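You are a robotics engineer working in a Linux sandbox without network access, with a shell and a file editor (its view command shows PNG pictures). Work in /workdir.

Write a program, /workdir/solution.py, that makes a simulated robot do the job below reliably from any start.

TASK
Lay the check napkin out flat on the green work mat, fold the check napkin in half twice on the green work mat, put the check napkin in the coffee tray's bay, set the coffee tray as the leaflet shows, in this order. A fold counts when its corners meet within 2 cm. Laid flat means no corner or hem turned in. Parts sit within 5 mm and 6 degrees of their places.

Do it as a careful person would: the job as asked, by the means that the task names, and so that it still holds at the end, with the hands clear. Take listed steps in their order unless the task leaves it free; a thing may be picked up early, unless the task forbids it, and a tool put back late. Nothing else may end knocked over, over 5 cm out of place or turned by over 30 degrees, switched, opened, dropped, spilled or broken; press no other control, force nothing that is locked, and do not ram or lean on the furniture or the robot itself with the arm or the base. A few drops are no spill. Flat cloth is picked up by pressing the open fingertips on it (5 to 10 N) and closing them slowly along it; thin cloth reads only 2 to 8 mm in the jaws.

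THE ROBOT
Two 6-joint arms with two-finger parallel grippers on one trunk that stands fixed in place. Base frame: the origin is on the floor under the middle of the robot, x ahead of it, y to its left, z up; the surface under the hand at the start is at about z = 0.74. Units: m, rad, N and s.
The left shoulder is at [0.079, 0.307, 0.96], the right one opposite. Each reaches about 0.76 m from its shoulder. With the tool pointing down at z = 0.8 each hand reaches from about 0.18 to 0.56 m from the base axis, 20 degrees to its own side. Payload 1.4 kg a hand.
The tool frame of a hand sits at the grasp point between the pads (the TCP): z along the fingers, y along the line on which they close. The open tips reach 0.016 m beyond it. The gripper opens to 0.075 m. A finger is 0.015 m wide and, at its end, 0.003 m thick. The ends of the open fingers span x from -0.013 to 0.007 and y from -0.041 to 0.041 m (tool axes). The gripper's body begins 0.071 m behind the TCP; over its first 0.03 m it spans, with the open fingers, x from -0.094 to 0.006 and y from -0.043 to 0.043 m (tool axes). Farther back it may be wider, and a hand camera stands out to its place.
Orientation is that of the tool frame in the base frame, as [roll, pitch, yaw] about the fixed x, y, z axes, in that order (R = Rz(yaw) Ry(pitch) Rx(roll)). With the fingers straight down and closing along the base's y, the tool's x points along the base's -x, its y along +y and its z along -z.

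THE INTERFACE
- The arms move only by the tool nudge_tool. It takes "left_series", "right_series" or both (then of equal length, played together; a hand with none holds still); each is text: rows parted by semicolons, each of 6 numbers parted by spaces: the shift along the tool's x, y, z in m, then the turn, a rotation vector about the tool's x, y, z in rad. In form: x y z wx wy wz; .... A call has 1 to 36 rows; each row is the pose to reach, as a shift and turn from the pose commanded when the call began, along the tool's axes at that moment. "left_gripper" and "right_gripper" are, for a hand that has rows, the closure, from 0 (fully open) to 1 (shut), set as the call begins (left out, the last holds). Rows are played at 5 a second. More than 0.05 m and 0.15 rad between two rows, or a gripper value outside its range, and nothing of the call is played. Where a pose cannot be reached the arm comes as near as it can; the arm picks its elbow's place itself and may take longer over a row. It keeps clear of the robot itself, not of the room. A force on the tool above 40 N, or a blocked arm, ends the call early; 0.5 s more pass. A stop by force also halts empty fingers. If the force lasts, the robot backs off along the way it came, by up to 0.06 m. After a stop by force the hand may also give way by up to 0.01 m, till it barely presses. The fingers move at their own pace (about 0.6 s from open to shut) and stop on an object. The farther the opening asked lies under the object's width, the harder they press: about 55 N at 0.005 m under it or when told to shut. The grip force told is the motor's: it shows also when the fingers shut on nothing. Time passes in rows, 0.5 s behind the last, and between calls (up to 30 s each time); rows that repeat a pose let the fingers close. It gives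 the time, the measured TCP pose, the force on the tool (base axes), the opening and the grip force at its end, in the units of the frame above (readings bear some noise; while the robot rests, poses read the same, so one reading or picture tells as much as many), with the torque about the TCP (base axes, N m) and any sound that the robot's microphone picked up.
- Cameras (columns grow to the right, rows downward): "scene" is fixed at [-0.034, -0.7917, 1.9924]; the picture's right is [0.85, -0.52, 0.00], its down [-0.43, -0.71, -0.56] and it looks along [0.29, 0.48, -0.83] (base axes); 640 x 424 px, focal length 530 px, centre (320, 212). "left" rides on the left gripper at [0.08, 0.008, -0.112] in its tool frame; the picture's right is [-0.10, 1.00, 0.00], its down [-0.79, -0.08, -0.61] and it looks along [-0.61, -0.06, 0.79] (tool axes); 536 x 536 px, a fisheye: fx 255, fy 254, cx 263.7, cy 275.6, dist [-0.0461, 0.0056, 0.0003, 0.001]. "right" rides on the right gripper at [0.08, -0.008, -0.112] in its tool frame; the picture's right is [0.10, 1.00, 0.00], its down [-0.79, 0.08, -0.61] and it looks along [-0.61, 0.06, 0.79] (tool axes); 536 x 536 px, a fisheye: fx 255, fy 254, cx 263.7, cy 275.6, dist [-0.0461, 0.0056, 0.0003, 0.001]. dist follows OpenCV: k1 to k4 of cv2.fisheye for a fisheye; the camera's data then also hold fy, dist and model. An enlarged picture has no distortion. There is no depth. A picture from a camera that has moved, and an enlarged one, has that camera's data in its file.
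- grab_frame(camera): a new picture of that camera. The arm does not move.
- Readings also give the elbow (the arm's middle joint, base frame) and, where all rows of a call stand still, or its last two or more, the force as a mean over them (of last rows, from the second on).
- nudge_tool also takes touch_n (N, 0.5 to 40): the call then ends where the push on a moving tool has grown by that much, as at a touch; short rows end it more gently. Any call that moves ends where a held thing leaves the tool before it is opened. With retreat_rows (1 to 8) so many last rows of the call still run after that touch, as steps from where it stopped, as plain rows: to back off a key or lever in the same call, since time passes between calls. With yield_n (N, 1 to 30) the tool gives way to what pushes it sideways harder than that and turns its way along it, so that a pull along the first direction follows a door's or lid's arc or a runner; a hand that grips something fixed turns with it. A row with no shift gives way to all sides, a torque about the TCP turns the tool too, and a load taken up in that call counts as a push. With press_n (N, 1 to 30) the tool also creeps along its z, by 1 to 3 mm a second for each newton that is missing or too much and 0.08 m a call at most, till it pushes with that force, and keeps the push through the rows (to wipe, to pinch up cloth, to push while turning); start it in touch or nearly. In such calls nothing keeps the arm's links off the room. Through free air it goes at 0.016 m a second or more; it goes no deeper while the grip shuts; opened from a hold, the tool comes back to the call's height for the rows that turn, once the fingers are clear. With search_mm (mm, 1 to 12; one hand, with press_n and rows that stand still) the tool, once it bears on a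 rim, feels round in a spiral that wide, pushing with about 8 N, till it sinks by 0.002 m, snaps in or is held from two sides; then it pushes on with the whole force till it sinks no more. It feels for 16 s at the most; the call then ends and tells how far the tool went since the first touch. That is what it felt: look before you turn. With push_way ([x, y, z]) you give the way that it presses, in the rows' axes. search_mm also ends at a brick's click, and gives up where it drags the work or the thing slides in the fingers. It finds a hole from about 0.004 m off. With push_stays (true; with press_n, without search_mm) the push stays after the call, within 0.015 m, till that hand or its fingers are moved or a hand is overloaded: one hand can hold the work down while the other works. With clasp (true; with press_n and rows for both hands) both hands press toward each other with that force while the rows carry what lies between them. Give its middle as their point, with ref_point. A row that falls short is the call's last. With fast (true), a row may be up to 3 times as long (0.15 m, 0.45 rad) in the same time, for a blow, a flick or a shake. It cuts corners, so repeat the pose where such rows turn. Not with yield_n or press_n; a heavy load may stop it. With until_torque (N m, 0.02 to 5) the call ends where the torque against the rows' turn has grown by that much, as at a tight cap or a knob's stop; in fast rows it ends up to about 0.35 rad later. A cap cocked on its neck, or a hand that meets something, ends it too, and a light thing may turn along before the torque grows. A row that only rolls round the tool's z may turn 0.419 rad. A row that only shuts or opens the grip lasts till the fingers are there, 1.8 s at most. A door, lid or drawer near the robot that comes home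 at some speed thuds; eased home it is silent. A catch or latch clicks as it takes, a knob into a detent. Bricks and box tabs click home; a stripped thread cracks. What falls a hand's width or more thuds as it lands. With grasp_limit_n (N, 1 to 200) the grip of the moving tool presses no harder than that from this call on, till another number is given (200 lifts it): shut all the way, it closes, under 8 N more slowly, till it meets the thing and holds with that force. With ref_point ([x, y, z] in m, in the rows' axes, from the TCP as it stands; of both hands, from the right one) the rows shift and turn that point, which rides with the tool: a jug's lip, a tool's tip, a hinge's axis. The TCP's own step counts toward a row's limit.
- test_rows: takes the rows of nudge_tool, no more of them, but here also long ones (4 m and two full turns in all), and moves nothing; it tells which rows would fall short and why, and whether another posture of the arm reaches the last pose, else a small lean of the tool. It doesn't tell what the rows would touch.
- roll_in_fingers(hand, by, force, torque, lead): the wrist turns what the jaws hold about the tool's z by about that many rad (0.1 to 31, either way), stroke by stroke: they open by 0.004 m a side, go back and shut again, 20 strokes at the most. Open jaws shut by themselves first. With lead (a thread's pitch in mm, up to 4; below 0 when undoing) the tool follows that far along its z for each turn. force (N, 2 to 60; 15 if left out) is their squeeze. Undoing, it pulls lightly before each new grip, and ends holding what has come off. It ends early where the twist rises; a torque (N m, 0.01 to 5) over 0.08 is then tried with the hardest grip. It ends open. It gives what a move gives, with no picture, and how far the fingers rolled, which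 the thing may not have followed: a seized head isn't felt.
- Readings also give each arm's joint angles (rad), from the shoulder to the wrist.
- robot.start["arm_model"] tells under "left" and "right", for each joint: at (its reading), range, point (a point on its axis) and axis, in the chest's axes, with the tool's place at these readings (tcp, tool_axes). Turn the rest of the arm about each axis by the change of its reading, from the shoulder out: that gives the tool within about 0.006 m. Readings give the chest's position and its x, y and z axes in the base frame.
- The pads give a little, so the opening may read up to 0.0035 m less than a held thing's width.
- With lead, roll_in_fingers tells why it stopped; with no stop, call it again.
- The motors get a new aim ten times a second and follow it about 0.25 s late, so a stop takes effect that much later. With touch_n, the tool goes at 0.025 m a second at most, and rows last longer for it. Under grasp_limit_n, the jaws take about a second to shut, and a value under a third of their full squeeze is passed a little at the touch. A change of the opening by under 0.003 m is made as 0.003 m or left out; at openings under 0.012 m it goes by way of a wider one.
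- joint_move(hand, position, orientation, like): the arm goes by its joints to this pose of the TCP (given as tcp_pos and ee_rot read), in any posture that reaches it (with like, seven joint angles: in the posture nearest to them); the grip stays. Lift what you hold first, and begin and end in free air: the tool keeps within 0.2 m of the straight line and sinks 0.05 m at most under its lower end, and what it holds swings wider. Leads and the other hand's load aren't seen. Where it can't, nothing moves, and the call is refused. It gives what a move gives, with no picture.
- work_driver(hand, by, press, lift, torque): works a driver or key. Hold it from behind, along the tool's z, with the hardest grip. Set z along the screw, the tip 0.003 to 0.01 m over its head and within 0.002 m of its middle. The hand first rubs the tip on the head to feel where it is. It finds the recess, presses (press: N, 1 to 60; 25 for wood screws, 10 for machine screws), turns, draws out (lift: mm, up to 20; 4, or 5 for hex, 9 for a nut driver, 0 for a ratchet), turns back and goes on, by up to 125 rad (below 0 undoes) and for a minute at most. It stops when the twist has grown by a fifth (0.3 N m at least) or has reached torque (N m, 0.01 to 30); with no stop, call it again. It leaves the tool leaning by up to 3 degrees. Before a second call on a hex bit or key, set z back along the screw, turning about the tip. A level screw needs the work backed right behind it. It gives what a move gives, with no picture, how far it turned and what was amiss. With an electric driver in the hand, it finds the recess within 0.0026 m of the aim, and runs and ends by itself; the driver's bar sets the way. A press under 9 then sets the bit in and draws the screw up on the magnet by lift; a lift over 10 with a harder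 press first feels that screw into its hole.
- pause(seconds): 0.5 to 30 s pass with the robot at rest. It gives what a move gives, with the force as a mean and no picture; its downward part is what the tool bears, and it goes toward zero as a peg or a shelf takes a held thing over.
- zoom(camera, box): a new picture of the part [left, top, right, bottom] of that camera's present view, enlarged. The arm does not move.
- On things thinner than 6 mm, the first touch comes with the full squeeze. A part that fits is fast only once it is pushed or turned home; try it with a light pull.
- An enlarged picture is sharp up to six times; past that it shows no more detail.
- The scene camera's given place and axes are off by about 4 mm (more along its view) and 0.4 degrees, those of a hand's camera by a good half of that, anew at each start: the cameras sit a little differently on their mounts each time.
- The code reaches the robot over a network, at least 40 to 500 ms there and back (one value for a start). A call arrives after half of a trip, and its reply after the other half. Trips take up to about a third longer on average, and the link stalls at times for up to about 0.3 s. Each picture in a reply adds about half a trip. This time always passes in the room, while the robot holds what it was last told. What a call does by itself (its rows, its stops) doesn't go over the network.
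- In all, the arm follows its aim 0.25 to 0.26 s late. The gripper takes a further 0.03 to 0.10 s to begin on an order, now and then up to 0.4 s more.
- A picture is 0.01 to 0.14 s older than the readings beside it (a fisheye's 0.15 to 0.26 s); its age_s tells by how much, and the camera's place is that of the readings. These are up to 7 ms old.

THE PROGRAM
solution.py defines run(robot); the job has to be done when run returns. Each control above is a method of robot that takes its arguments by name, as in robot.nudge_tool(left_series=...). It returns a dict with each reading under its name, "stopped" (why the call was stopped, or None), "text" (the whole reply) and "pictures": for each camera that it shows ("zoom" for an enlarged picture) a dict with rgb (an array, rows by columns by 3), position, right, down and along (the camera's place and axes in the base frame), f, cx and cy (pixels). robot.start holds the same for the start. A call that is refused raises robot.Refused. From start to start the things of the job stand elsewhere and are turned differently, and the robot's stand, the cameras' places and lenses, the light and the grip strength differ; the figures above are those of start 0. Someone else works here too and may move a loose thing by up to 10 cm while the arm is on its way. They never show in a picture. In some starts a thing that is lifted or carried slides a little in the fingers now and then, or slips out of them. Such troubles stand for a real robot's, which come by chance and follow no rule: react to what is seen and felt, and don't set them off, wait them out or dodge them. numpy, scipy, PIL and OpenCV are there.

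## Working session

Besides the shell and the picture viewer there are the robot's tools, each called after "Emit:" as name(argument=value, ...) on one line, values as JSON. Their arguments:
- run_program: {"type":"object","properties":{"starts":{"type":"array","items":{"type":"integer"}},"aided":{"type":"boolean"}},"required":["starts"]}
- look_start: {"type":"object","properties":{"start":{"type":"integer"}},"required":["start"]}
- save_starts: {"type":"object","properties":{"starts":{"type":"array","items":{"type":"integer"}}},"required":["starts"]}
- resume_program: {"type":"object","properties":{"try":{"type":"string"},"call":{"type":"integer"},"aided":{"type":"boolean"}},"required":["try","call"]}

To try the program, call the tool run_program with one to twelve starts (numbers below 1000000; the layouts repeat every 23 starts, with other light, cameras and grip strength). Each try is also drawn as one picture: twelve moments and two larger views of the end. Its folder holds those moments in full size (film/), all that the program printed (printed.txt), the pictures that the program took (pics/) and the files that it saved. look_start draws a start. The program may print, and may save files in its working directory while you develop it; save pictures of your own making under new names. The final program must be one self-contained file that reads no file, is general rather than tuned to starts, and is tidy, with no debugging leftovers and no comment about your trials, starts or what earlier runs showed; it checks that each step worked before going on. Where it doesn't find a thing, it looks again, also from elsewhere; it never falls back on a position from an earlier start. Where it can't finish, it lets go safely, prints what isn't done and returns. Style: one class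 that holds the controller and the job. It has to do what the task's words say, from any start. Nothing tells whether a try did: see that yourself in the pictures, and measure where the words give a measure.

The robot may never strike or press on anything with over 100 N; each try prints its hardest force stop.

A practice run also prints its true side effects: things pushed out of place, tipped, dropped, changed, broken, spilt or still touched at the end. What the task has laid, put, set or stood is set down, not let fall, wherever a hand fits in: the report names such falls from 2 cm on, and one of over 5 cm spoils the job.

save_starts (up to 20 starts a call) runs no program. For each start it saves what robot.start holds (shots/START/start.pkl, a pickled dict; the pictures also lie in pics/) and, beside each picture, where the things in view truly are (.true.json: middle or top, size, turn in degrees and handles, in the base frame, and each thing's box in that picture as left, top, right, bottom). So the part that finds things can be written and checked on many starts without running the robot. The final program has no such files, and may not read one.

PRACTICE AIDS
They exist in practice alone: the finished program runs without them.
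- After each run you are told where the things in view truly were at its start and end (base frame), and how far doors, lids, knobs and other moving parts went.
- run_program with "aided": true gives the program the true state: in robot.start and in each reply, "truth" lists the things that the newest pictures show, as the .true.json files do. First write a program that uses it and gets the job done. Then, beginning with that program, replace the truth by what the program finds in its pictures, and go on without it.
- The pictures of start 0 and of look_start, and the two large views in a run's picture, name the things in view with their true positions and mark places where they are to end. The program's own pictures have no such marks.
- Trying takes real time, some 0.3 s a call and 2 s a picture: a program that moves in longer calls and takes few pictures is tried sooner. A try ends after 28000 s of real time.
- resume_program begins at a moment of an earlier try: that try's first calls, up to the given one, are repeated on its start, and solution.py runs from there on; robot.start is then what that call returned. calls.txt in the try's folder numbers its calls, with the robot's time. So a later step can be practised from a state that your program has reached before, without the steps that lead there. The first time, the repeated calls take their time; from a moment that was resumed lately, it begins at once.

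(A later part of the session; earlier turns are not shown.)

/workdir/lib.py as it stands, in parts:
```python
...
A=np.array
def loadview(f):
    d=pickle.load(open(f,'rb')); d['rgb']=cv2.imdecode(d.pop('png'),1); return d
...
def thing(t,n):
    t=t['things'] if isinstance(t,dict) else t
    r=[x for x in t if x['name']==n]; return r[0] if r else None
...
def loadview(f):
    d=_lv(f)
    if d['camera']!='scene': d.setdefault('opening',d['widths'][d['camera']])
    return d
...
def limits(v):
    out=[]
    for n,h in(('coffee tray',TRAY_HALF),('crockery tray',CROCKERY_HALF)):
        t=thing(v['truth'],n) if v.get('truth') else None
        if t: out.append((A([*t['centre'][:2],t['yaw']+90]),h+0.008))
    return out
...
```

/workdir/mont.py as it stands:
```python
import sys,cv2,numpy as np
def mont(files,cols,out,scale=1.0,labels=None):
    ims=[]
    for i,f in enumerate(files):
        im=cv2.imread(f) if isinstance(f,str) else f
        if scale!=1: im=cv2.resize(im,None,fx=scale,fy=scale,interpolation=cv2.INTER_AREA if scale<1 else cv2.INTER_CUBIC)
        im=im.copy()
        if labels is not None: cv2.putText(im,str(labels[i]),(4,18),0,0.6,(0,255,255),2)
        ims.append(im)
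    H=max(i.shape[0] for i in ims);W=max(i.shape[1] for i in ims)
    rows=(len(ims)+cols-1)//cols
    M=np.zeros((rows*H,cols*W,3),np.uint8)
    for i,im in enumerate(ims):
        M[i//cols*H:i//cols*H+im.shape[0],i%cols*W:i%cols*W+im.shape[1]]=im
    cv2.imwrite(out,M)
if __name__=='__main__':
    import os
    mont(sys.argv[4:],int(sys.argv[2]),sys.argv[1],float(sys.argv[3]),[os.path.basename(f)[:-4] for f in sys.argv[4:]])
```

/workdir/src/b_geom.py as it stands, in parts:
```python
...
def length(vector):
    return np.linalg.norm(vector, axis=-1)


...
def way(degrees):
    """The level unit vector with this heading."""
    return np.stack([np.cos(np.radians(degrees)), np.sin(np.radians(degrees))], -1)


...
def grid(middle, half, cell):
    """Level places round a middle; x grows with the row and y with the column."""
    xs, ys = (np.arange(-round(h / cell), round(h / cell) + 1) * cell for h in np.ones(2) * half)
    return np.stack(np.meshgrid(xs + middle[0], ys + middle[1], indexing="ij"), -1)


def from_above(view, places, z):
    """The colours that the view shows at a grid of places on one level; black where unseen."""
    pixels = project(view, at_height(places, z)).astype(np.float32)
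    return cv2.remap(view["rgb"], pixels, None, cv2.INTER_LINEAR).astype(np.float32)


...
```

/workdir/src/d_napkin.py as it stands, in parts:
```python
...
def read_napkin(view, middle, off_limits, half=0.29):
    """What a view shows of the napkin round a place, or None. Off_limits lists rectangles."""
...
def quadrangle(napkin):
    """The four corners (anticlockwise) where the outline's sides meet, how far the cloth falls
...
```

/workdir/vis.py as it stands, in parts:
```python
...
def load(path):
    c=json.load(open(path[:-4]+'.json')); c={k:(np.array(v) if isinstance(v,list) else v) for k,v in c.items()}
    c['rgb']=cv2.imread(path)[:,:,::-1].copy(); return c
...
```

```bash
cd /workdir && for d in runs/110*; do echo == $d; grep -E '^QUAD|^L |^FAILED|^MISS' $d/log.txt | cut -c1-210 | grep -v smoothed; done
```

```text
== runs/110_start50
QUAD area 0.212 short [28, 7, 1, 49] stray 37 sides [97, 145, 167, 339] skew 4 last None 0
L folds None open 0.19 y [118, 0, -95, -7] x [30, 0, -119, 31] z [3, 0, 1, 30] D [44, 122, 128, 152, 176, 260] top 71 hz 299 t 37.1
QUAD area 0.557 short [24, 2, 1, 6] stray 35 sides [118, 258, 278, 403] skew -77 last tips 0
L folds None open 0.53 y [166, 0, -227, -124] x [-179, 0, -138, -70] z [1, 1, 1, 3] D [123, 142, 244, 266, 310, 395] top 21 hz 297 t 79.2
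QUAD area 0.998 short [10, 1, 3, 6] stray 5 sides [308, 330, 330, 335] skew 2 last hem 1
L folds None open 0.94 y [4, 0, -296, -324] x [-322, 0, 7, -315] z [5, 1, 1, 1] D [296, 322, 323, 328, 445, 452] top 13 hz 298 t 124.1
QUAD area 0.916 short [4, 3, 3, 18] stray 24 sides [290, 299, 321, 334] skew -16 last turn 0
L folds None open 0.87 y [277, 0, -28, 295] x [15, 0, -282, -317] z [4, 1, 1, 1] D [277, 283, 325, 333, 426, 433] top 25 hz 339 t 141.9
QUAD area 0.605 short [2, 2, 2, 3] stray 6 sides [170, 209, 332, 343] skew -20 last sides 0
L folds None open 0.58 y [329, 0, 21, 346] x [27, 0, -34, -62] z [4, 1, 2, 1] D [40, 91, 314, 326, 330, 352] top 17 hz 297 t 174.3
QUAD area 1.039 short [3, 3, 6, 6] stray 4 sides [321, 336, 336, 338] skew 3 last hem 1
L folds 0 open 0.97 y [327, 0, -11, 319] x [-2, 0, -324, -334] z [5, 1, 1, 1] D [324, 327, 330, 332, 462, 467] top 8 hz 299 t 221.6
QUAD area 1.049 short [2, 3, 4, 4] stray 3 sides [330, 334, 335, 338] skew -3 last hem 1
L folds 0 open 0.99 y [330, 0, 0, 331] x [0, 0, -333, -333] z [5, 1, 1, 1] D [330, 331, 333, 333, 469, 470] top 6 hz 338 t 236.4
MISS left [ 0.9 -0. ] [0.06, -0.08, -0.01] 0.0341
MISS right [-0.3  0. ] [-0.03, -0.13, 0.0] 0.0341
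QUAD area 0.516 short [3, 5, 7, 5] stray 9 sides [159, 169, 333, 338] skew -4 last None 1
L folds 1 open 0.49 y [332, 0, 1, 334] x [2, 0, -1, 0] z [6, 4, 3, 1] D [2, 6, 331, 332, 333, 334] top 20 hz 299 t 272.1
L out open 0.31 y [38, 0, 1, 208] x [-28, 0, -1, 30] z [39, 3, 2, 1] D [2, 59, 59, 184, 209, 210] top 39 hz 73 t 299.4
QUAD area 0.324 short [4, 5, 9, 6] stray 17 sides [144, 174, 198, 252] skew 83 last None 1
L folds None open 0.31 y [-4, 0, 2, 205] x [-21, 0, -2, 27] z [5, 4, 3, 1] D [3, 20, 21, 205, 207, 214] top 27 hz 300 t 328.5
QUAD area 0.380 short [6, 30, 38, 0] stray 36 sides [164, 171, 222, 349] skew -102 last tips 0
L folds None open 0.36 y [48, 0, 29, 262] x [40, 0, -16, -57] z [12, 3, 1, 3] D [33, 60, 63, 235, 237, 268] top 31 hz 297 t 372.3
QUAD area 0.386 short [26, 3, 31, 5] stray 34 sides [177, 181, 224, 300] skew -143 last tips 0
L folds None open 0.37 y [59, 0, 31, 271] x [61, 0, -19, -55] z [6, 1, 1, 2] D [36, 85, 85, 242, 243, 277] top 32 hz 303 t 403.3
QUAD area 0.935 short [9, 13, 11, 5] stray 18 sides [278, 308, 340, 349] skew -18 last hem 1
L folds None open 0.88 y [-44, 0, 306, 254] x [315, 0, 34, 285] z [5, 1, 1, 28] D [258, 300, 308, 318, 383, 449] top 30 hz 299 t 454.0
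QUAD area 0.616 short [4, 6, 5, 2] stray 10 sides [191, 197, 338, 339] skew -15 last sides 0
L folds None open 0.58 y [-6, 0, 328, 315] x [97, 0, 24, 105] z [5, 1, 1, 13] D [83, 97, 321, 329, 332, 342] top 25 hz 299 t 488.1
QUAD area 1.042 short [8, 2, 2, 3] stray 7 sides [329, 332, 333, 341] skew 6 last hem 1
L folds 0 open 0.97 y [-10, 0, 328, 321] x [327, 0, 3, 329] z [1, 6, 1, 11] D [326, 327, 328, 331, 460, 468] top 12 hz 299 t 534.4
QUAD area 1.022 short [4, 2, 2, 1] stray 3 sides [323, 328, 332, 336] skew -16 last hem 1
L folds 0 open 0.96 y [-23, 0, 326, 309] x [326, 0, 1, 330] z [1, 6, 1, 11] D [326, 327, 330, 332, 452, 477] top 12 hz 346 t 546.9
MISS left [ 1.2 -0. ] [0.03, -0.01, -0.02] 0.0341
FAILED the napkin has moved
FAILED the napkin doesn't come out neat
L end open 0.77 y [0, 0, 272, 253] x [326, 0, -9, 320] z [2, 3, 1, 10] D [253, 272, 326, 330, 408, 432] top 33 hz 230 t 595.4
== runs/110_start51
QUAD area 0.214 short [52, 2, 0, 45] stray 34 sides [92, 156, 196, 378] skew 65 last None 0
L folds None open 0.2 y [117, 0, -106, -20] x [31, 0, -117, 38] z [3, 0, 1, 11] D [44, 121, 137, 158, 178, 268] top 75 hz 297 t 38.4
QUAD area 0.530 short [50, 6, 1, 15] stray 24 sides [175, 193, 284, 461] skew -9 last tips 0
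L folds None open 0.52 y [175, 0, -248, -114] x [-192, 0, -203, -56] z [1, 3, 2, 2] D [127, 199, 260, 319, 320, 423] top 18 hz 303 t 75.4
QUAD area 0.995 short [2, 9, 4, 6] stray 7 sides [322, 323, 328, 331] skew -21 last hem 1
L folds 0 open 0.95 y [-8, 0, -328, -337] x [-315, 0, 25, -300] z [1, 2, 6, 1] D [315, 325, 329, 329, 451, 467] top 9 hz 298 t 122.9
MISS left [0.4 0. ] [0.04, -0.02, 0.02] 0.0343
MISS right [1.4 0.1] [-0.02, -0.03, -0.01] 0.0336
QUAD area 0.512 short [1, 2, 9, 3] stray 6 sides [161, 162, 334, 337] skew 7 last None 1
L folds 1 open 0.5 y [9, 0, -331, -322] x [-2, 0, -3, -4] z [1, 3, 5, 1] D [9, 10, 322, 331, 331, 340] top 11 hz 296 t 152.0
L out open 0.25 y [31, 0, -60, -52] x [-5, 0, 26, 25] z [6, 22, 5, 1] D [9, 35, 61, 68, 88, 96] top 34 hz 73 t 179.6
QUAD area 0.262 short [2, 4, 8, 1] stray 4 sides [163, 164, 164, 172] skew 6 last None 1
L folds 2 open 0.26 y [5, 0, 8, 17] x [-4, 0, 10, 8] z [9, 1, 3, 1] D [9, 10, 13, 16, 19, 19] top 14 hz 301 t 209.0
L gripped open 0.24 y [5, 0, 6, 15] x [-5, 0, 12, 9] z [8, 1, 3, 1] D [10, 10, 14, 17, 18, 19] top 34 hz 8 t 220.7
L down open 0.23 y [-6, 0, 5, -4] x [-2, 0, -12, -15] z [15, 8, 9, 7] D [9, 10, 13, 15, 16, 16] top 41 hz 17 t 228.5
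L bay open 0.25 y [-6, 0, 6, -3] x [-2, 0, -11, -15] z [15, 8, 9, 7] D [9, 10, 13, 15, 16, 16] top 30 hz 262 t 238.9
QUAD area 0.247 short [6, 3, 20, 8] stray 9 sides [153, 154, 170, 177] skew 9 last None 1
L bay at [0. 2.] 2
L end open 0.25 y [-5, 0, -6, -14] x [4, 0, -11, -5] z [15, 8, 9, 7] D [9, 10, 13, 15, 15, 16] top 28 hz 230 t 571.8
== runs/110_start52
QUAD area 0.218 short [47, 6, 5, 17] stray 27 sides [79, 159, 186, 336] skew 87 last None 0
L folds None open 0.2 y [117, 0, -106, -20] x [31, 0, -117, 38] z [3, 0, 1, 11] D [44, 121, 137, 158, 178, 268] top 75 hz 299 t 39.7
QUAD area 0.594 short [45, 3, 2, 8] stray 33 sides [121, 276, 280, 452] skew -59 last tips 0
L folds None open 0.57 y [150, 0, -293, -141] x [-199, 0, -142, -68] z [1, 1, 1, 4] D [157, 169, 249, 319, 326, 447] top 18 hz 300 t 84.3
QUAD area 1.012 short [5, 6, 4, 5] stray 4 sides [325, 327, 332, 332] skew -18 last hem 1
L folds 0 open 0.95 y [-4, 0, -329, -334] x [-317, 0, 22, -302] z [2, 1, 1, 1] D [317, 324, 330, 330, 450, 470] top 9 hz 300 t 135.8
MISS left [-2.1 -0.1] [0.03, 0.06, -0.01] 0.0343
MISS left [-2.2 -0.1] [0.04, 0.11, -0.02] 0.0343
MISS left [8.5 0.4] [0.08, -0.08, 0.01] 0.0343
MISS right [0.8 0. ] [-0.05, 0.16, -0.01] 0.0333
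QUAD area 0.519 short [2, 3, 12, 3] stray 4 sides [162, 163, 337, 342] skew 12 last None 1
L folds None open 0.5 y [12, 0, -332, -322] x [-6, 0, 0, -4] z [1, 3, 1, 1] D [11, 14, 322, 332, 334, 344] top 14 hz 299 t 190.6
QUAD area 0.410 short [16, 1, 26, 2] stray 16 sides [135, 203, 219, 356] skew -51 last hem 1
L folds None open 0.41 y [14, 0, -321, -146] x [-11, 0, 13, -78] z [1, 1, 19, 1] D [18, 166, 173, 198, 322, 336] top 32 hz 299 t 238.7
QUAD area 0.521 short [22, 20, 23, 1] stray 35 sides [140, 247, 254, 363] skew -48 last hem 2
L folds None open 0.51 y [4, 0, -328, -140] x [-15, 0, -5, -135] z [1, 2, 6, 1] D [16, 187, 194, 229, 328, 332] top 25 hz 300 t 286.9
QUAD area 0.517 short [24, 23, 18, 2] stray 44 sides [153, 231, 257, 351] skew -46 last hem 3
L folds None open 0.5 y [-12, 0, -322, -156] x [-10, 0, 29, -124] z [1, 6, 12, 1] D [16, 184, 199, 226, 313, 323] top 30 hz 299 t 337.4
QUAD area 0.479 short [20, 18, 68, 54] stray 25 sides [14, 280, 380, 411] skew -53 last tips 0
L folds None open 0.45 y [-18, 0, -312, -147] x [-16, 0, -5, 172] z [9, 1, 11, 1] D [25, 226, 228, 242, 294, 312] top 35 hz 300 t 370.9
QUAD area 0.531 short [21, 17, 28, 0] stray 30 sides [136, 284, 305, 338] skew -123 last tips 0
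L folds None open 0.51 y [56, 0, -282, -150] x [-35, 0, -76, 138] z [4, 1, 8, 1] D [66, 204, 252, 269, 292, 341] top 26 hz 299 t 411.8
QUAD area 0.507 short [9, 14, 34, 3] stray 17 sides [143, 280, 282, 357] skew -131 last tips 0
L folds None open 0.49 y [67, 0, -308, -176] x [-56, 0, -76, 143] z [1, 5, 15, 1] D [87, 227, 256, 314, 317, 376] top 26 hz 299 t 452.0
QUAD area 0.678 short [12, 30, 30, 12] stray 22 sides [198, 232, 322, 380] skew -10 last hem 1
L folds None open 0.65 y [32, 0, -170, -285] x [98, 0, -202, 92] z [9, 1, 2, 1] D [103, 264, 299, 316, 317, 362] top 29 hz 300 t 500.6
QUAD area 0.654 short [6, 16, 21, 24] stray 30 sides [180, 241, 322, 356] skew -4 last turn 0
L folds None open 0.62 y [96, 0, -168, 134] x [-42, 0, 206, 260] z [10, 1, 2, 1] D [105, 266, 292, 305, 307, 362] top 24 hz 300 t 517.2
FAILED a pinch came up empty
QUAD area 0.657 short [17, 10, 12, 9] stray 31 sides [191, 249, 306, 343] skew 8 last hem 0
L folds None open 0.61 y [95, 0, -172, 87] x [-43, 0, 202, 263] z [9, 1, 3, 1] D [105, 265, 266, 277, 306, 362] top 41 hz 297 t 553.0
QUAD area 0.681 short [10, 28, 6, 14] stray 28 sides [181, 261, 328, 342] skew -22 last turn 0
L folds None open 0.64 y [46, 0, -212, -247] x [111, 0, -147, 167] z [5, 1, 2, 1] D [120, 258, 298, 298, 316, 365] top 23 hz 302 t 568.8
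QUAD area 0.878 short [12, 18, 21, 34] stray 29 sides [238, 321, 347, 352] skew -52 last hem 1
L folds None open 0.81 y [-76, 0, -235, -373] x [77, 0, -176, 118] z [5, 1, 2, 1] D [108, 294, 299, 300, 325, 391] top 21 hz 298 t 626.2
FAILED a pinch came up empty
FAILED the napkin doesn't come out neat
L end open 0.71 y [-72, 0, -237, -307] x [75, 0, -170, 131] z [5, 1, 3, 1] D [104, 242, 292, 295, 309, 334] top 26 hz 230 t 687.8
== runs/110_start53
QUAD area 0.273 short [44, 4, 1, 18] stray 33 sides [112, 176, 176, 341] skew 54 last None 0
L folds None open 0.25 y [101, 0, -125, -42] x [18, 0, -129, 27] z [1, 0, 1, 13] D [52, 103, 144, 177, 180, 270] top 54 hz 301 t 46.0
QUAD area 0.571 short [11, 55, 4, 4] stray 26 sides [213, 258, 280, 379] skew -198 last tips 0
L folds None open 0.56 y [126, 0, -298, -112] x [-180, 0, -140, -64] z [1, 1, 1, 9] D [129, 201, 220, 265, 329, 426] top 24 hz 302 t 89.9
QUAD area 1.011 short [5, 4, 4, 8] stray 8 sides [323, 326, 330, 334] skew -13 last hem 1
L folds 0 open 0.96 y [2, 0, -328, -324] x [-309, 0, 14, -314] z [1, 3, 1, 1] D [309, 326, 328, 328, 451, 462] top 12 hz 300 t 141.5
MISS left [-1.2 -0. ] [0.04, -0.02, 0.02] 0.034
MISS right [-3.6 -0. ] [-0.06, 0.15, 0.0] 0.0336
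MISS right [0.6 0. ] [-0.05, 0.0, 0.03] 0.0336
QUAD area 0.509 short [4, 0, 6, 1] stray 3 sides [158, 164, 333, 337] skew 7 last None 1
L folds 1 open 0.49 y [1, 0, -329, -326] x [9, 0, 7, 3] z [3, 9, 2, 1] D [5, 11, 326, 327, 329, 330] top 15 hz 297 t 185.8
L out open 0.26 y [32, 0, -3, 0] x [23, 0, 25, 20] z [29, 3, 2, 1] D [6, 20, 25, 43, 44, 47] top 29 hz 73 t 217.1
QUAD area 0.268 short [3, 8, 1, 1] stray 4 sides [165, 166, 167, 175] skew 2 last None 1
L folds None open 0.26 y [8, 0, 3, 6] x [12, 0, 10, 5] z [1, 4, 1, 1] D [5, 6, 7, 8, 11, 15] top 17 hz 302 t 247.5
FAILED a pose is out of reach
QUAD area 0.266 short [12, 16, 22, 18] stray 25 sides [123, 161, 195, 248] skew -92 last tips 0
L folds None open 0.26 y [-161, 0, 37, 34] x [32, 0, 27, 63] z [1, 1, 1, 5] D [36, 46, 72, 164, 197, 198] top 49 hz 297 t 298.7
QUAD area 0.769 short [1, 28, 2, 4] stray 22 sides [218, 284, 327, 335] skew 43 last tips 0
L folds None open 0.73 y [-102, 0, 292, 205] x [-212, 0, -43, -170] z [1, 2, 13, 1] D [154, 235, 266, 295, 310, 429] top 27 hz 301 t 345.2
QUAD area 0.849 short [5, 13, 1, 7] stray 33 sides [269, 277, 327, 327] skew 3 last hem 1
L folds None open 0.81 y [-60, 0, 259, 231] x [-232, 0, 53, -266] z [1, 1, 5, 21] D [240, 264, 294, 321, 353, 428] top 30 hz 300 t 396.7
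QUAD area 0.858 short [13, 1, 1, 13] stray 34 sides [262, 293, 323, 327] skew -15 last turn 0
L folds None open 0.82 y [229, 0, -79, 240] x [-51, 0, 249, 261] z [1, 1, 5, 21] D [235, 261, 313, 320, 355, 430] top 26 hz 304 t 413.8
QUAD area 0.533 short [3, 9, 14, 2] stray 14 sides [162, 171, 338, 341] skew 7 last sides 0
L folds None open 0.51 y [324, 0, 7, 328] x [26, 0, 16, -12] z [1, 17, 14, 22] D [18, 44, 317, 322, 325, 328] top 22 hz 298 t 451.6
QUAD area 0.493 short [1, 24, 20, 3] stray 38 sides [151, 183, 292, 469] skew -31 last hem 1
L folds None open 0.46 y [212, 0, -217, -23] x [150, 0, 155, -74] z [1, 1, 3, 1] D [77, 260, 267, 300, 325, 429] top 32 hz 297 t 506.0
QUAD area 0.421 short [4, 11, 2, 17] stray 26 sides [106, 225, 243, 411] skew -30 last tips 0
L folds None open 0.41 y [214, 0, -187, 5] x [-160, 0, -164, -26] z [7, 25, 17, 2] D [35, 237, 248, 249, 268, 401] top 37 hz 300 t 542.2
QUAD area 0.404 short [13, 11, 12, 5] stray 40 sides [117, 189, 223, 373] skew 45 last tips 0
L folds None open 0.41 y [185, 0, -220, -37] x [-207, 0, -202, 4] z [2, 26, 13, 3] D [44, 276, 279, 299, 306, 405] top 41 hz 303 t 586.2
QUAD area 0.917 short [13, 2, 4, 7] stray 8 sides [291, 304, 325, 333] skew -17 last hem 1
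L folds None open 0.86 y [-1, 0, -308, -302] x [-307, 0, 30, -250] z [11, 24, 12, 1] D [280, 307, 307, 310, 393, 456] top 24 hz 300 t 644.5
QUAD area 0.888 short [7, 8, 8, 12] stray 9 sides [287, 293, 326, 330] skew 18 last turn 0
L folds None open 0.85 y [303, 0, 0, 273] x [35, 0, -308, -281] z [3, 22, 10, 1] D [274, 306, 308, 317, 392, 458] top 25 hz 341 t 663.5
FAILED the napkin doesn't come out neat
L end open 0.36 y [70, 0, 2, 121] x [140, 0, -4, 87] z [6, 16, 15, 5] D [5, 74, 149, 150, 157, 160] top 34 hz 229 t 735.7
== runs/110_start54
QUAD area 0.217 short [51, 6, 6, 30] stray 27 sides [93, 147, 192, 358] skew 75 last None 0
L folds None open 0.2 y [117, 0, -106, -20] x [31, 0, -117, 38] z [3, 0, 1, 11] D [44, 121, 137, 158, 178, 268] top 75 hz 298 t 36.7
QUAD area 0.599 short [58, 1, 5, 2] stray 35 sides [132, 276, 280, 458] skew -27 last tips 0
L folds None open 0.59 y [170, 0, -282, -120] x [-200, 0, -155, -75] z [1, 2, 1, 2] D [142, 181, 262, 316, 322, 454] top 16 hz 303 t 76.5
QUAD area 1.004 short [4, 2, 2, 4] stray 5 sides [320, 328, 328, 330] skew -16 last hem 1
L folds 0 open 0.95 y [8, 0, -330, -324] x [-321, 0, 10, -313] z [3, 5, 1, 1] D [321, 323, 330, 332, 451, 473] top 11 hz 302 t 125.7
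MISS left [2.4 0. ] [0.05, -0.02, -0.02] 0.0335
MISS left [-0.8 -0. ] [0.07, -0.05, 0.05] 0.0335
MISS right [1.5 0. ] [-0.02, 0.01, -0.01] 0.0337
FAILED a pinch came up empty
QUAD area 0.948 short [2, 3, 6, 5] stray 6 sides [300, 311, 331, 332] skew -17 last None 1
L folds None open 0.91 y [3, 0, -333, -331] x [-299, 0, 11, -290] z [1, 2, 1, 1] D [299, 301, 333, 334, 440, 457] top 21 hz 296 t 169.0
QUAD area 0.624 short [4, 3, 6, 2] stray 5 sides [191, 210, 320, 344] skew -11 last sides 0
L folds None open 0.59 y [-4, 0, -329, -333] x [-58, 0, 26, -63] z [2, 2, 1, 1] D [58, 89, 329, 330, 336, 339] top 17 hz 298 t 199.2
QUAD area 1.023 short [3, 2, 7, 4] stray 6 sides [322, 330, 335, 336] skew -9 last hem 1
L folds 0 open 0.97 y [27, 0, -330, -306] x [-325, 0, -16, -340] z [1, 2, 1, 1] D [325, 326, 330, 333, 457, 472] top 9 hz 300 t 249.1
MISS left [ 3.3 -0.2] [0.03, -0.08, 0.03] 0.0344
MISS left [-2.6  0.1] [0.06, 0.0, 0.04] 0.0344
MISS left [ 0.8 -0. ] [0.07, 0.0, -0.01] 0.0335
MISS right [ 1.4 -0.1] [-0.03, 0.11, 0.0] 0.0344
QUAD area 0.520 short [1, 1, 5, 1] stray 4 sides [163, 163, 333, 341] skew -2 last None 1
L folds 1 open 0.51 y [10, 0, -329, -322] x [-1, 0, 0, -2] z [1, 2, 1, 1] D [7, 10, 322, 329, 332, 339] top 12 hz 297 t 294.7
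L out open 0.26 y [-3, 0, -29, -25] x [8, 0, 10, 8] z [36, 22, 2, 1] D [5, 16, 34, 37, 41, 43] top 36 hz 72 t 329.5
QUAD area 0.261 short [2, 2, 3, 4] stray 3 sides [163, 166, 166, 167] skew 2 last None 1
L folds 2 open 0.25 y [-2, 0, -12, -7] x [5, 0, 4, 2] z [5, 5, 1, 1] D [5, 5, 7, 8, 11, 13] top 13 hz 301 t 359.2
L gripped open 0.22 y [-2, 0, -12, -6] x [5, 0, 6, 4] z [8, 8, 2, 1] D [5, 6, 8, 10, 12, 15] top 36 hz 9 t 372.0
L down open 0.23 y [0, 0, 8, 4] x [-5, 0, -1, -3] z [17, 9, 8, 7] D [5, 5, 8, 9, 11, 13] top 42 hz 16 t 380.8
L bay open 0.26 y [0, 0, 8, 4] x [-5, 0, -1, -3] z [17, 9, 8, 7] D [5, 5, 8, 9, 11, 13] top 21 hz 257 t 391.6
QUAD area 0.251 short [1, 4, 4, 4] stray 5 sides [157, 163, 164, 170] skew 8 last None 1
L bay at [ 4. 13.] 2
L end open 0.26 y [-4, 0, 4, 0] x [-2, 0, -7, -6] z [16, 9, 8, 7] D [4, 6, 8, 8, 11, 12] top 20 hz 230 t 738.1
```

```bash
cd /workdir && cat lib.py && grep -n "  view" runs/110_start51/log.txt | sed -n 14,28p && cat > t81.py <<'E'
from lib import *
import sys
ims=[];names=[]
for a in sys.argv[1:]:
    r,vs=a.split(':')
    for k in vs.split(','):
        v=loadview(f'runs/{r}/view{int(k):03d}.pkl')
        tip,axes=v['hand']; eye=v['mount'][0]
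        own={**v,'position':eye,'axes':v['mount'][1]}
        P=grid((0,0),(0.03,0.05),0.0002)
        im=from_above(own,P,0.0)
        im=np.ascontiguousarray(im[...,::-1]).astype(np.uint8)
        for s in(1,-1):
            c=int(round((s*v['opening']/2+.05)/.0002)); cv2.line(im,(c,0),(c,40),(0,255,255),1); cv2.line(im,(c,200),(c,300),(0,255,255),1)
        cv2.line(im,(0,150),(30,150),(0,255,255),1)
        ims.append(im); names.append(r[-2:]+':'+k+' %.1f'%(1000*v['opening']))
mont(ims,3,'v/a.png',1,names)
E
python3 t81.py 110_start51:2,16,17,20,21 110_start54:2,31,32,34
```

```text
import glob,pickle,json
src=''.join(open(f).read() for f in sorted(glob.glob('/workdir/src/?_*.py')))
exec(src)
np.set_printoptions(precision=4,suppress=True,linewidth=170)
from mont import mont
A=np.array
def loadview(f):
    d=pickle.load(open(f,'rb')); d['rgb']=cv2.imdecode(d.pop('png'),1); return d
def things(st): return json.load(open(f'/workdir/shots/{st%23}/pics/000_scene.true.json'))['things']
def thing(t,n):
    t=t['things'] if isinstance(t,dict) else t
    r=[x for x in t if x['name']==n]; return r[0] if r else None
class Fake:
    def __init__(s,st): s.start=pickle.load(open(f'/workdir/shots/{st}/start.pkl','rb'))
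    def grab_frame(s,camera): return s.start
_lv=loadview
def loadview(f):
    d=_lv(f)
    if d['camera']!='scene': d.setdefault('opening',d['widths'][d['camera']])
    return d
def bgr(rgb): return np.ascontiguousarray(rgb[::-1,::-1,::-1]).astype(np.uint8)
def limits(v):
    out=[]
    for n,h in(('coffee tray',TRAY_HALF),('crockery tray',CROCKERY_HALF)):
        t=thing(v['truth'],n) if v.get('truth') else None
        if t: out.append((A([*t['centre'][:2],t['yaw']+90]),h+0.008))
    return out
def draw(n,k=1.5):
    rgb=n['rgb'].copy(); rgb[~n['free']]*=0.5; im=cv2.resize(bgr(rgb),None,fx=k,fy=k); top=n['places'][-1,-1]
    px=lambda p:tuple(int(x) for x in np.rint(((top-A(p)[:2])[::-1]/CELL+.5)*k-.5))
    return im,px
112:  view 14 right refined
152:  view 15 right find_napkin
159:  view 16 left refined
161:  view 17 right refined
167:  view 18 left refined
170:  view 19 right refined
194:  view 20 right find_napkin
201:  view 21 right refined
205:  view 22 right refined
249:  view 23 right find_napkin
256:  view 24 right refined
274:  view 25 right napkin_in_bay
282:  view 26 right slide_tray
289:  view 27 right find_tray
293:  view 28 right slide_tray
```

View /workdir/v/a.png

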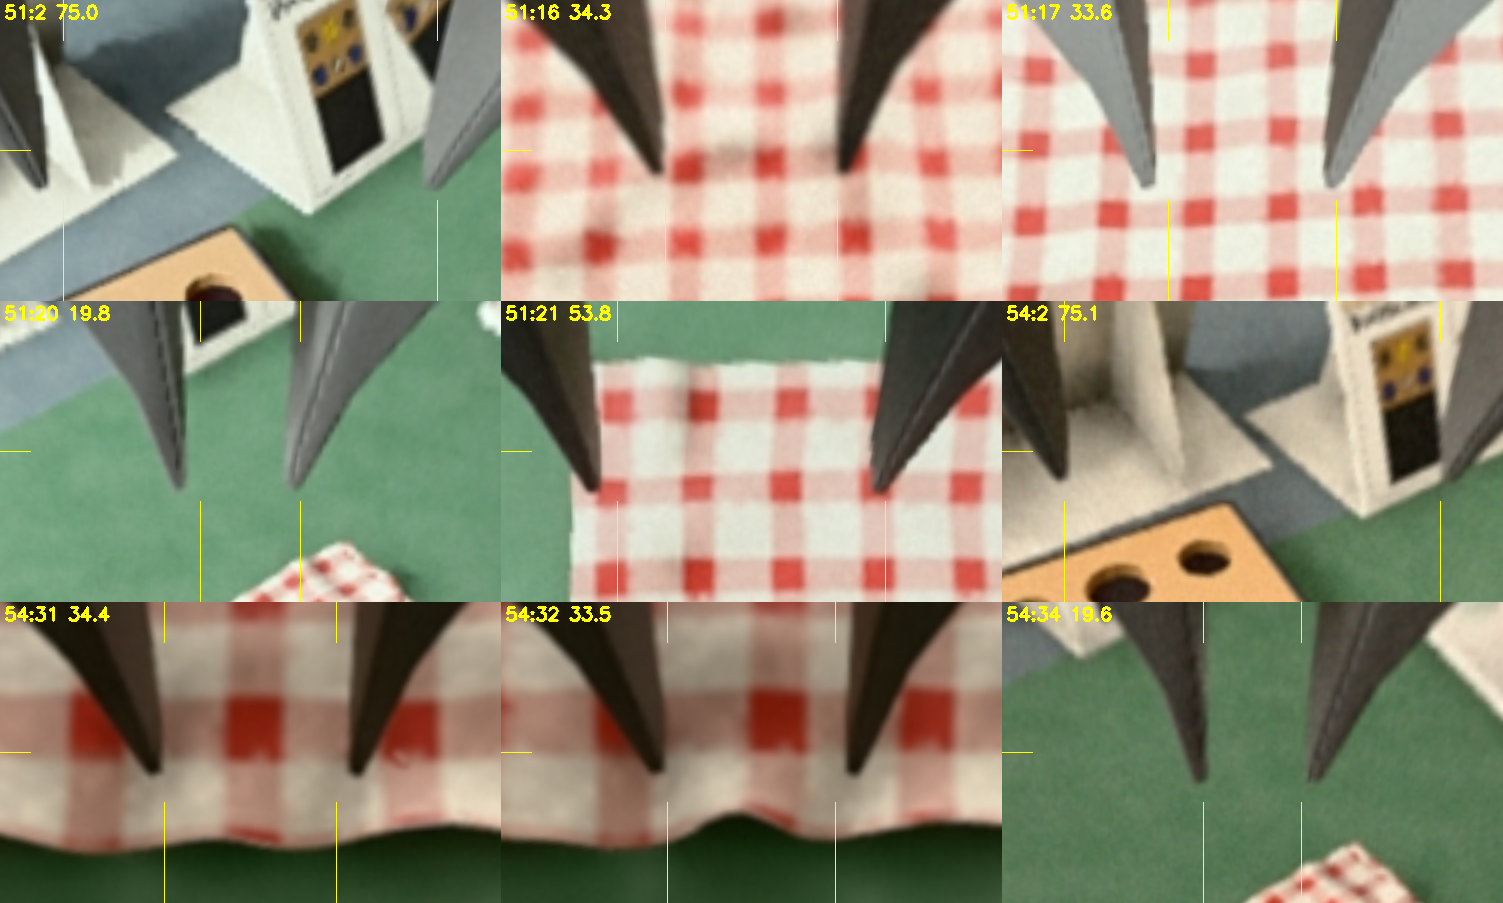

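```bash
cd /workdir && python3 t79.py 100 101 | cut -c1-220; cat > t82.py <<'E'
from lib import *
import sys
def nap(v):
    t=thing(v['truth'],'check napkin'); return (A(t['own_corners']),t['lies_open'],A(t['centre'])) if t else (None,0,None)
mm=lambda x:(1000*A(x)).round().astype(int).tolist()
R=[]
for d in sorted(x for a in sys.argv[1:] for x in glob.glob(f'runs/{a}*')):
    for f in sorted(glob.glob(d+'/view*.pkl')):
        v=pickle.load(open(f,'rb'))
        if v['by']!='find_napkin' or not v['truth']: continue
        S,so,sc=nap(v)
        if not .46<so<.54: continue
        o=np.argsort(S[:,1]); r,l=o[:2],o[2:]
        if max(length(S[r[0]]-S[r[1]]),length(S[l[0]]-S[l[1]]))>.018: continue
        v=loadview(f); n=read_napkin(v,sc[:2],limits(v)); q=quadrangle(n)[0]; q=np.roll(q,-(q@way(45)).argmax(),0)
        L,Rr=S[l].mean(0)[:2],S[r].mean(0)[:2]
        near=n['outline'][length(n['outline'][:,None]-q).argmin(0)]
        e=[(q[0]-L-q[3]+Rr)[0],((q[0]+q[1])/2-L-(q[3]+q[2])/2+Rr)[0],(q[1]-L-q[2]+Rr)[0],(near[0]-L-near[3]+Rr)[0]]
        R.append(e); print(d[5:8],d[-2:],mm(e),'len',mm(length(q[0]-q[3])-length(L-Rr)),mm(length((q[0]+q[1]-q[2]-q[3])/2)-length(L-Rr)))
print(mm(np.mean(R,0)),(1000*np.std(R,0)).round(1))
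E
python3 t82.py 082 100 101 110 099 067
```

```text
100 39 land err [1, 11] static moved [2, 4] inner finger moved [1, 10] press from far-left corner [-68, -8] landing from far-right [-75, 46]
        far view corner - truth: L [6, 8] R [4, -6] SHIFT land/press [[0, -2], [8, 6]] slant L,R 1.1 -2.8
100 41 land err [-6, -1] static moved [1, 4] inner finger moved [1, 9] press from far-left corner [-73, -14] landing from far-right [-77, 43]
        far view corner - truth: L [8, 8] R [4, -3] SHIFT land/press [[2, -5], [0, -2]] slant L,R -0.0 -0.0
100 42 land err [-3, -9] static moved [1, 5] inner finger moved [2, 8] press from far-left corner [-74, -18] landing from far-right [-75, 48]
        far view corner - truth: L [8, 0] R [-1, -5] SHIFT land/press [[2, -2], [1, 0]] slant L,R -2.5 -3.4
100 43 land err [-7, 0] static moved [-4, 5] inner finger moved [-1, 6] press from far-left corner [-74, -21] landing from far-right [-81, 44]
        far view corner - truth: L [6, -1] R [1, -3] SHIFT land/press [[-1, -3], [-4, -2]] slant L,R 0.0 0.0
101 44 land err [-9, -8] static moved [5, 10] inner finger moved [2, 8] press from far-left corner [-66, -20] landing from far-right [-70, 46]
        far view corner - truth: L [15, 1] R [10, -9] SHIFT land/press [[-2, -2], [0, 2]] slant L,R -0.0 -4.2
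101 48 land err [7, 1] static moved [1, -1] inner finger moved [1, 8] press from far-left corner [-85, -28] landing from far-right [-77, 42]
        far view corner - truth: L [8, 3] R [4, -5] SHIFT land/press [[-1, -2], [-15, -13]] slant L,R -0.0 0.0
082 t1 [12, 14, 15, 9] len 12 8
082 t1 [1, 2, 4, 1] len 4 6
082 t4 [-1, -1, -1, 0] len 3 4
100 41 [5, 5, 5, 8] len 11 11
100 42 [3, 2, 1, 11] len 3 2
100 42 [9, 8, 7, 8] len 5 4
100 43 [5, 8, 11, 1] len 2 2
101 44 [5, 5, 5, 3] len 11 5
101 48 [4, 2, 0, 1] len 8 8
110 50 [3, -2, -6, 1] len 6 3
110 51 [11, 9, 8, 6] len 6 4
110 52 [10, 10, 10, 5] len 11 7
110 53 [10, 13, 16, 7] len 4 7
110 54 [5, 5, 5, 2] len 3 6
[6, 6, 6, 4] [3.8 4.6 5.9 3.5]
```

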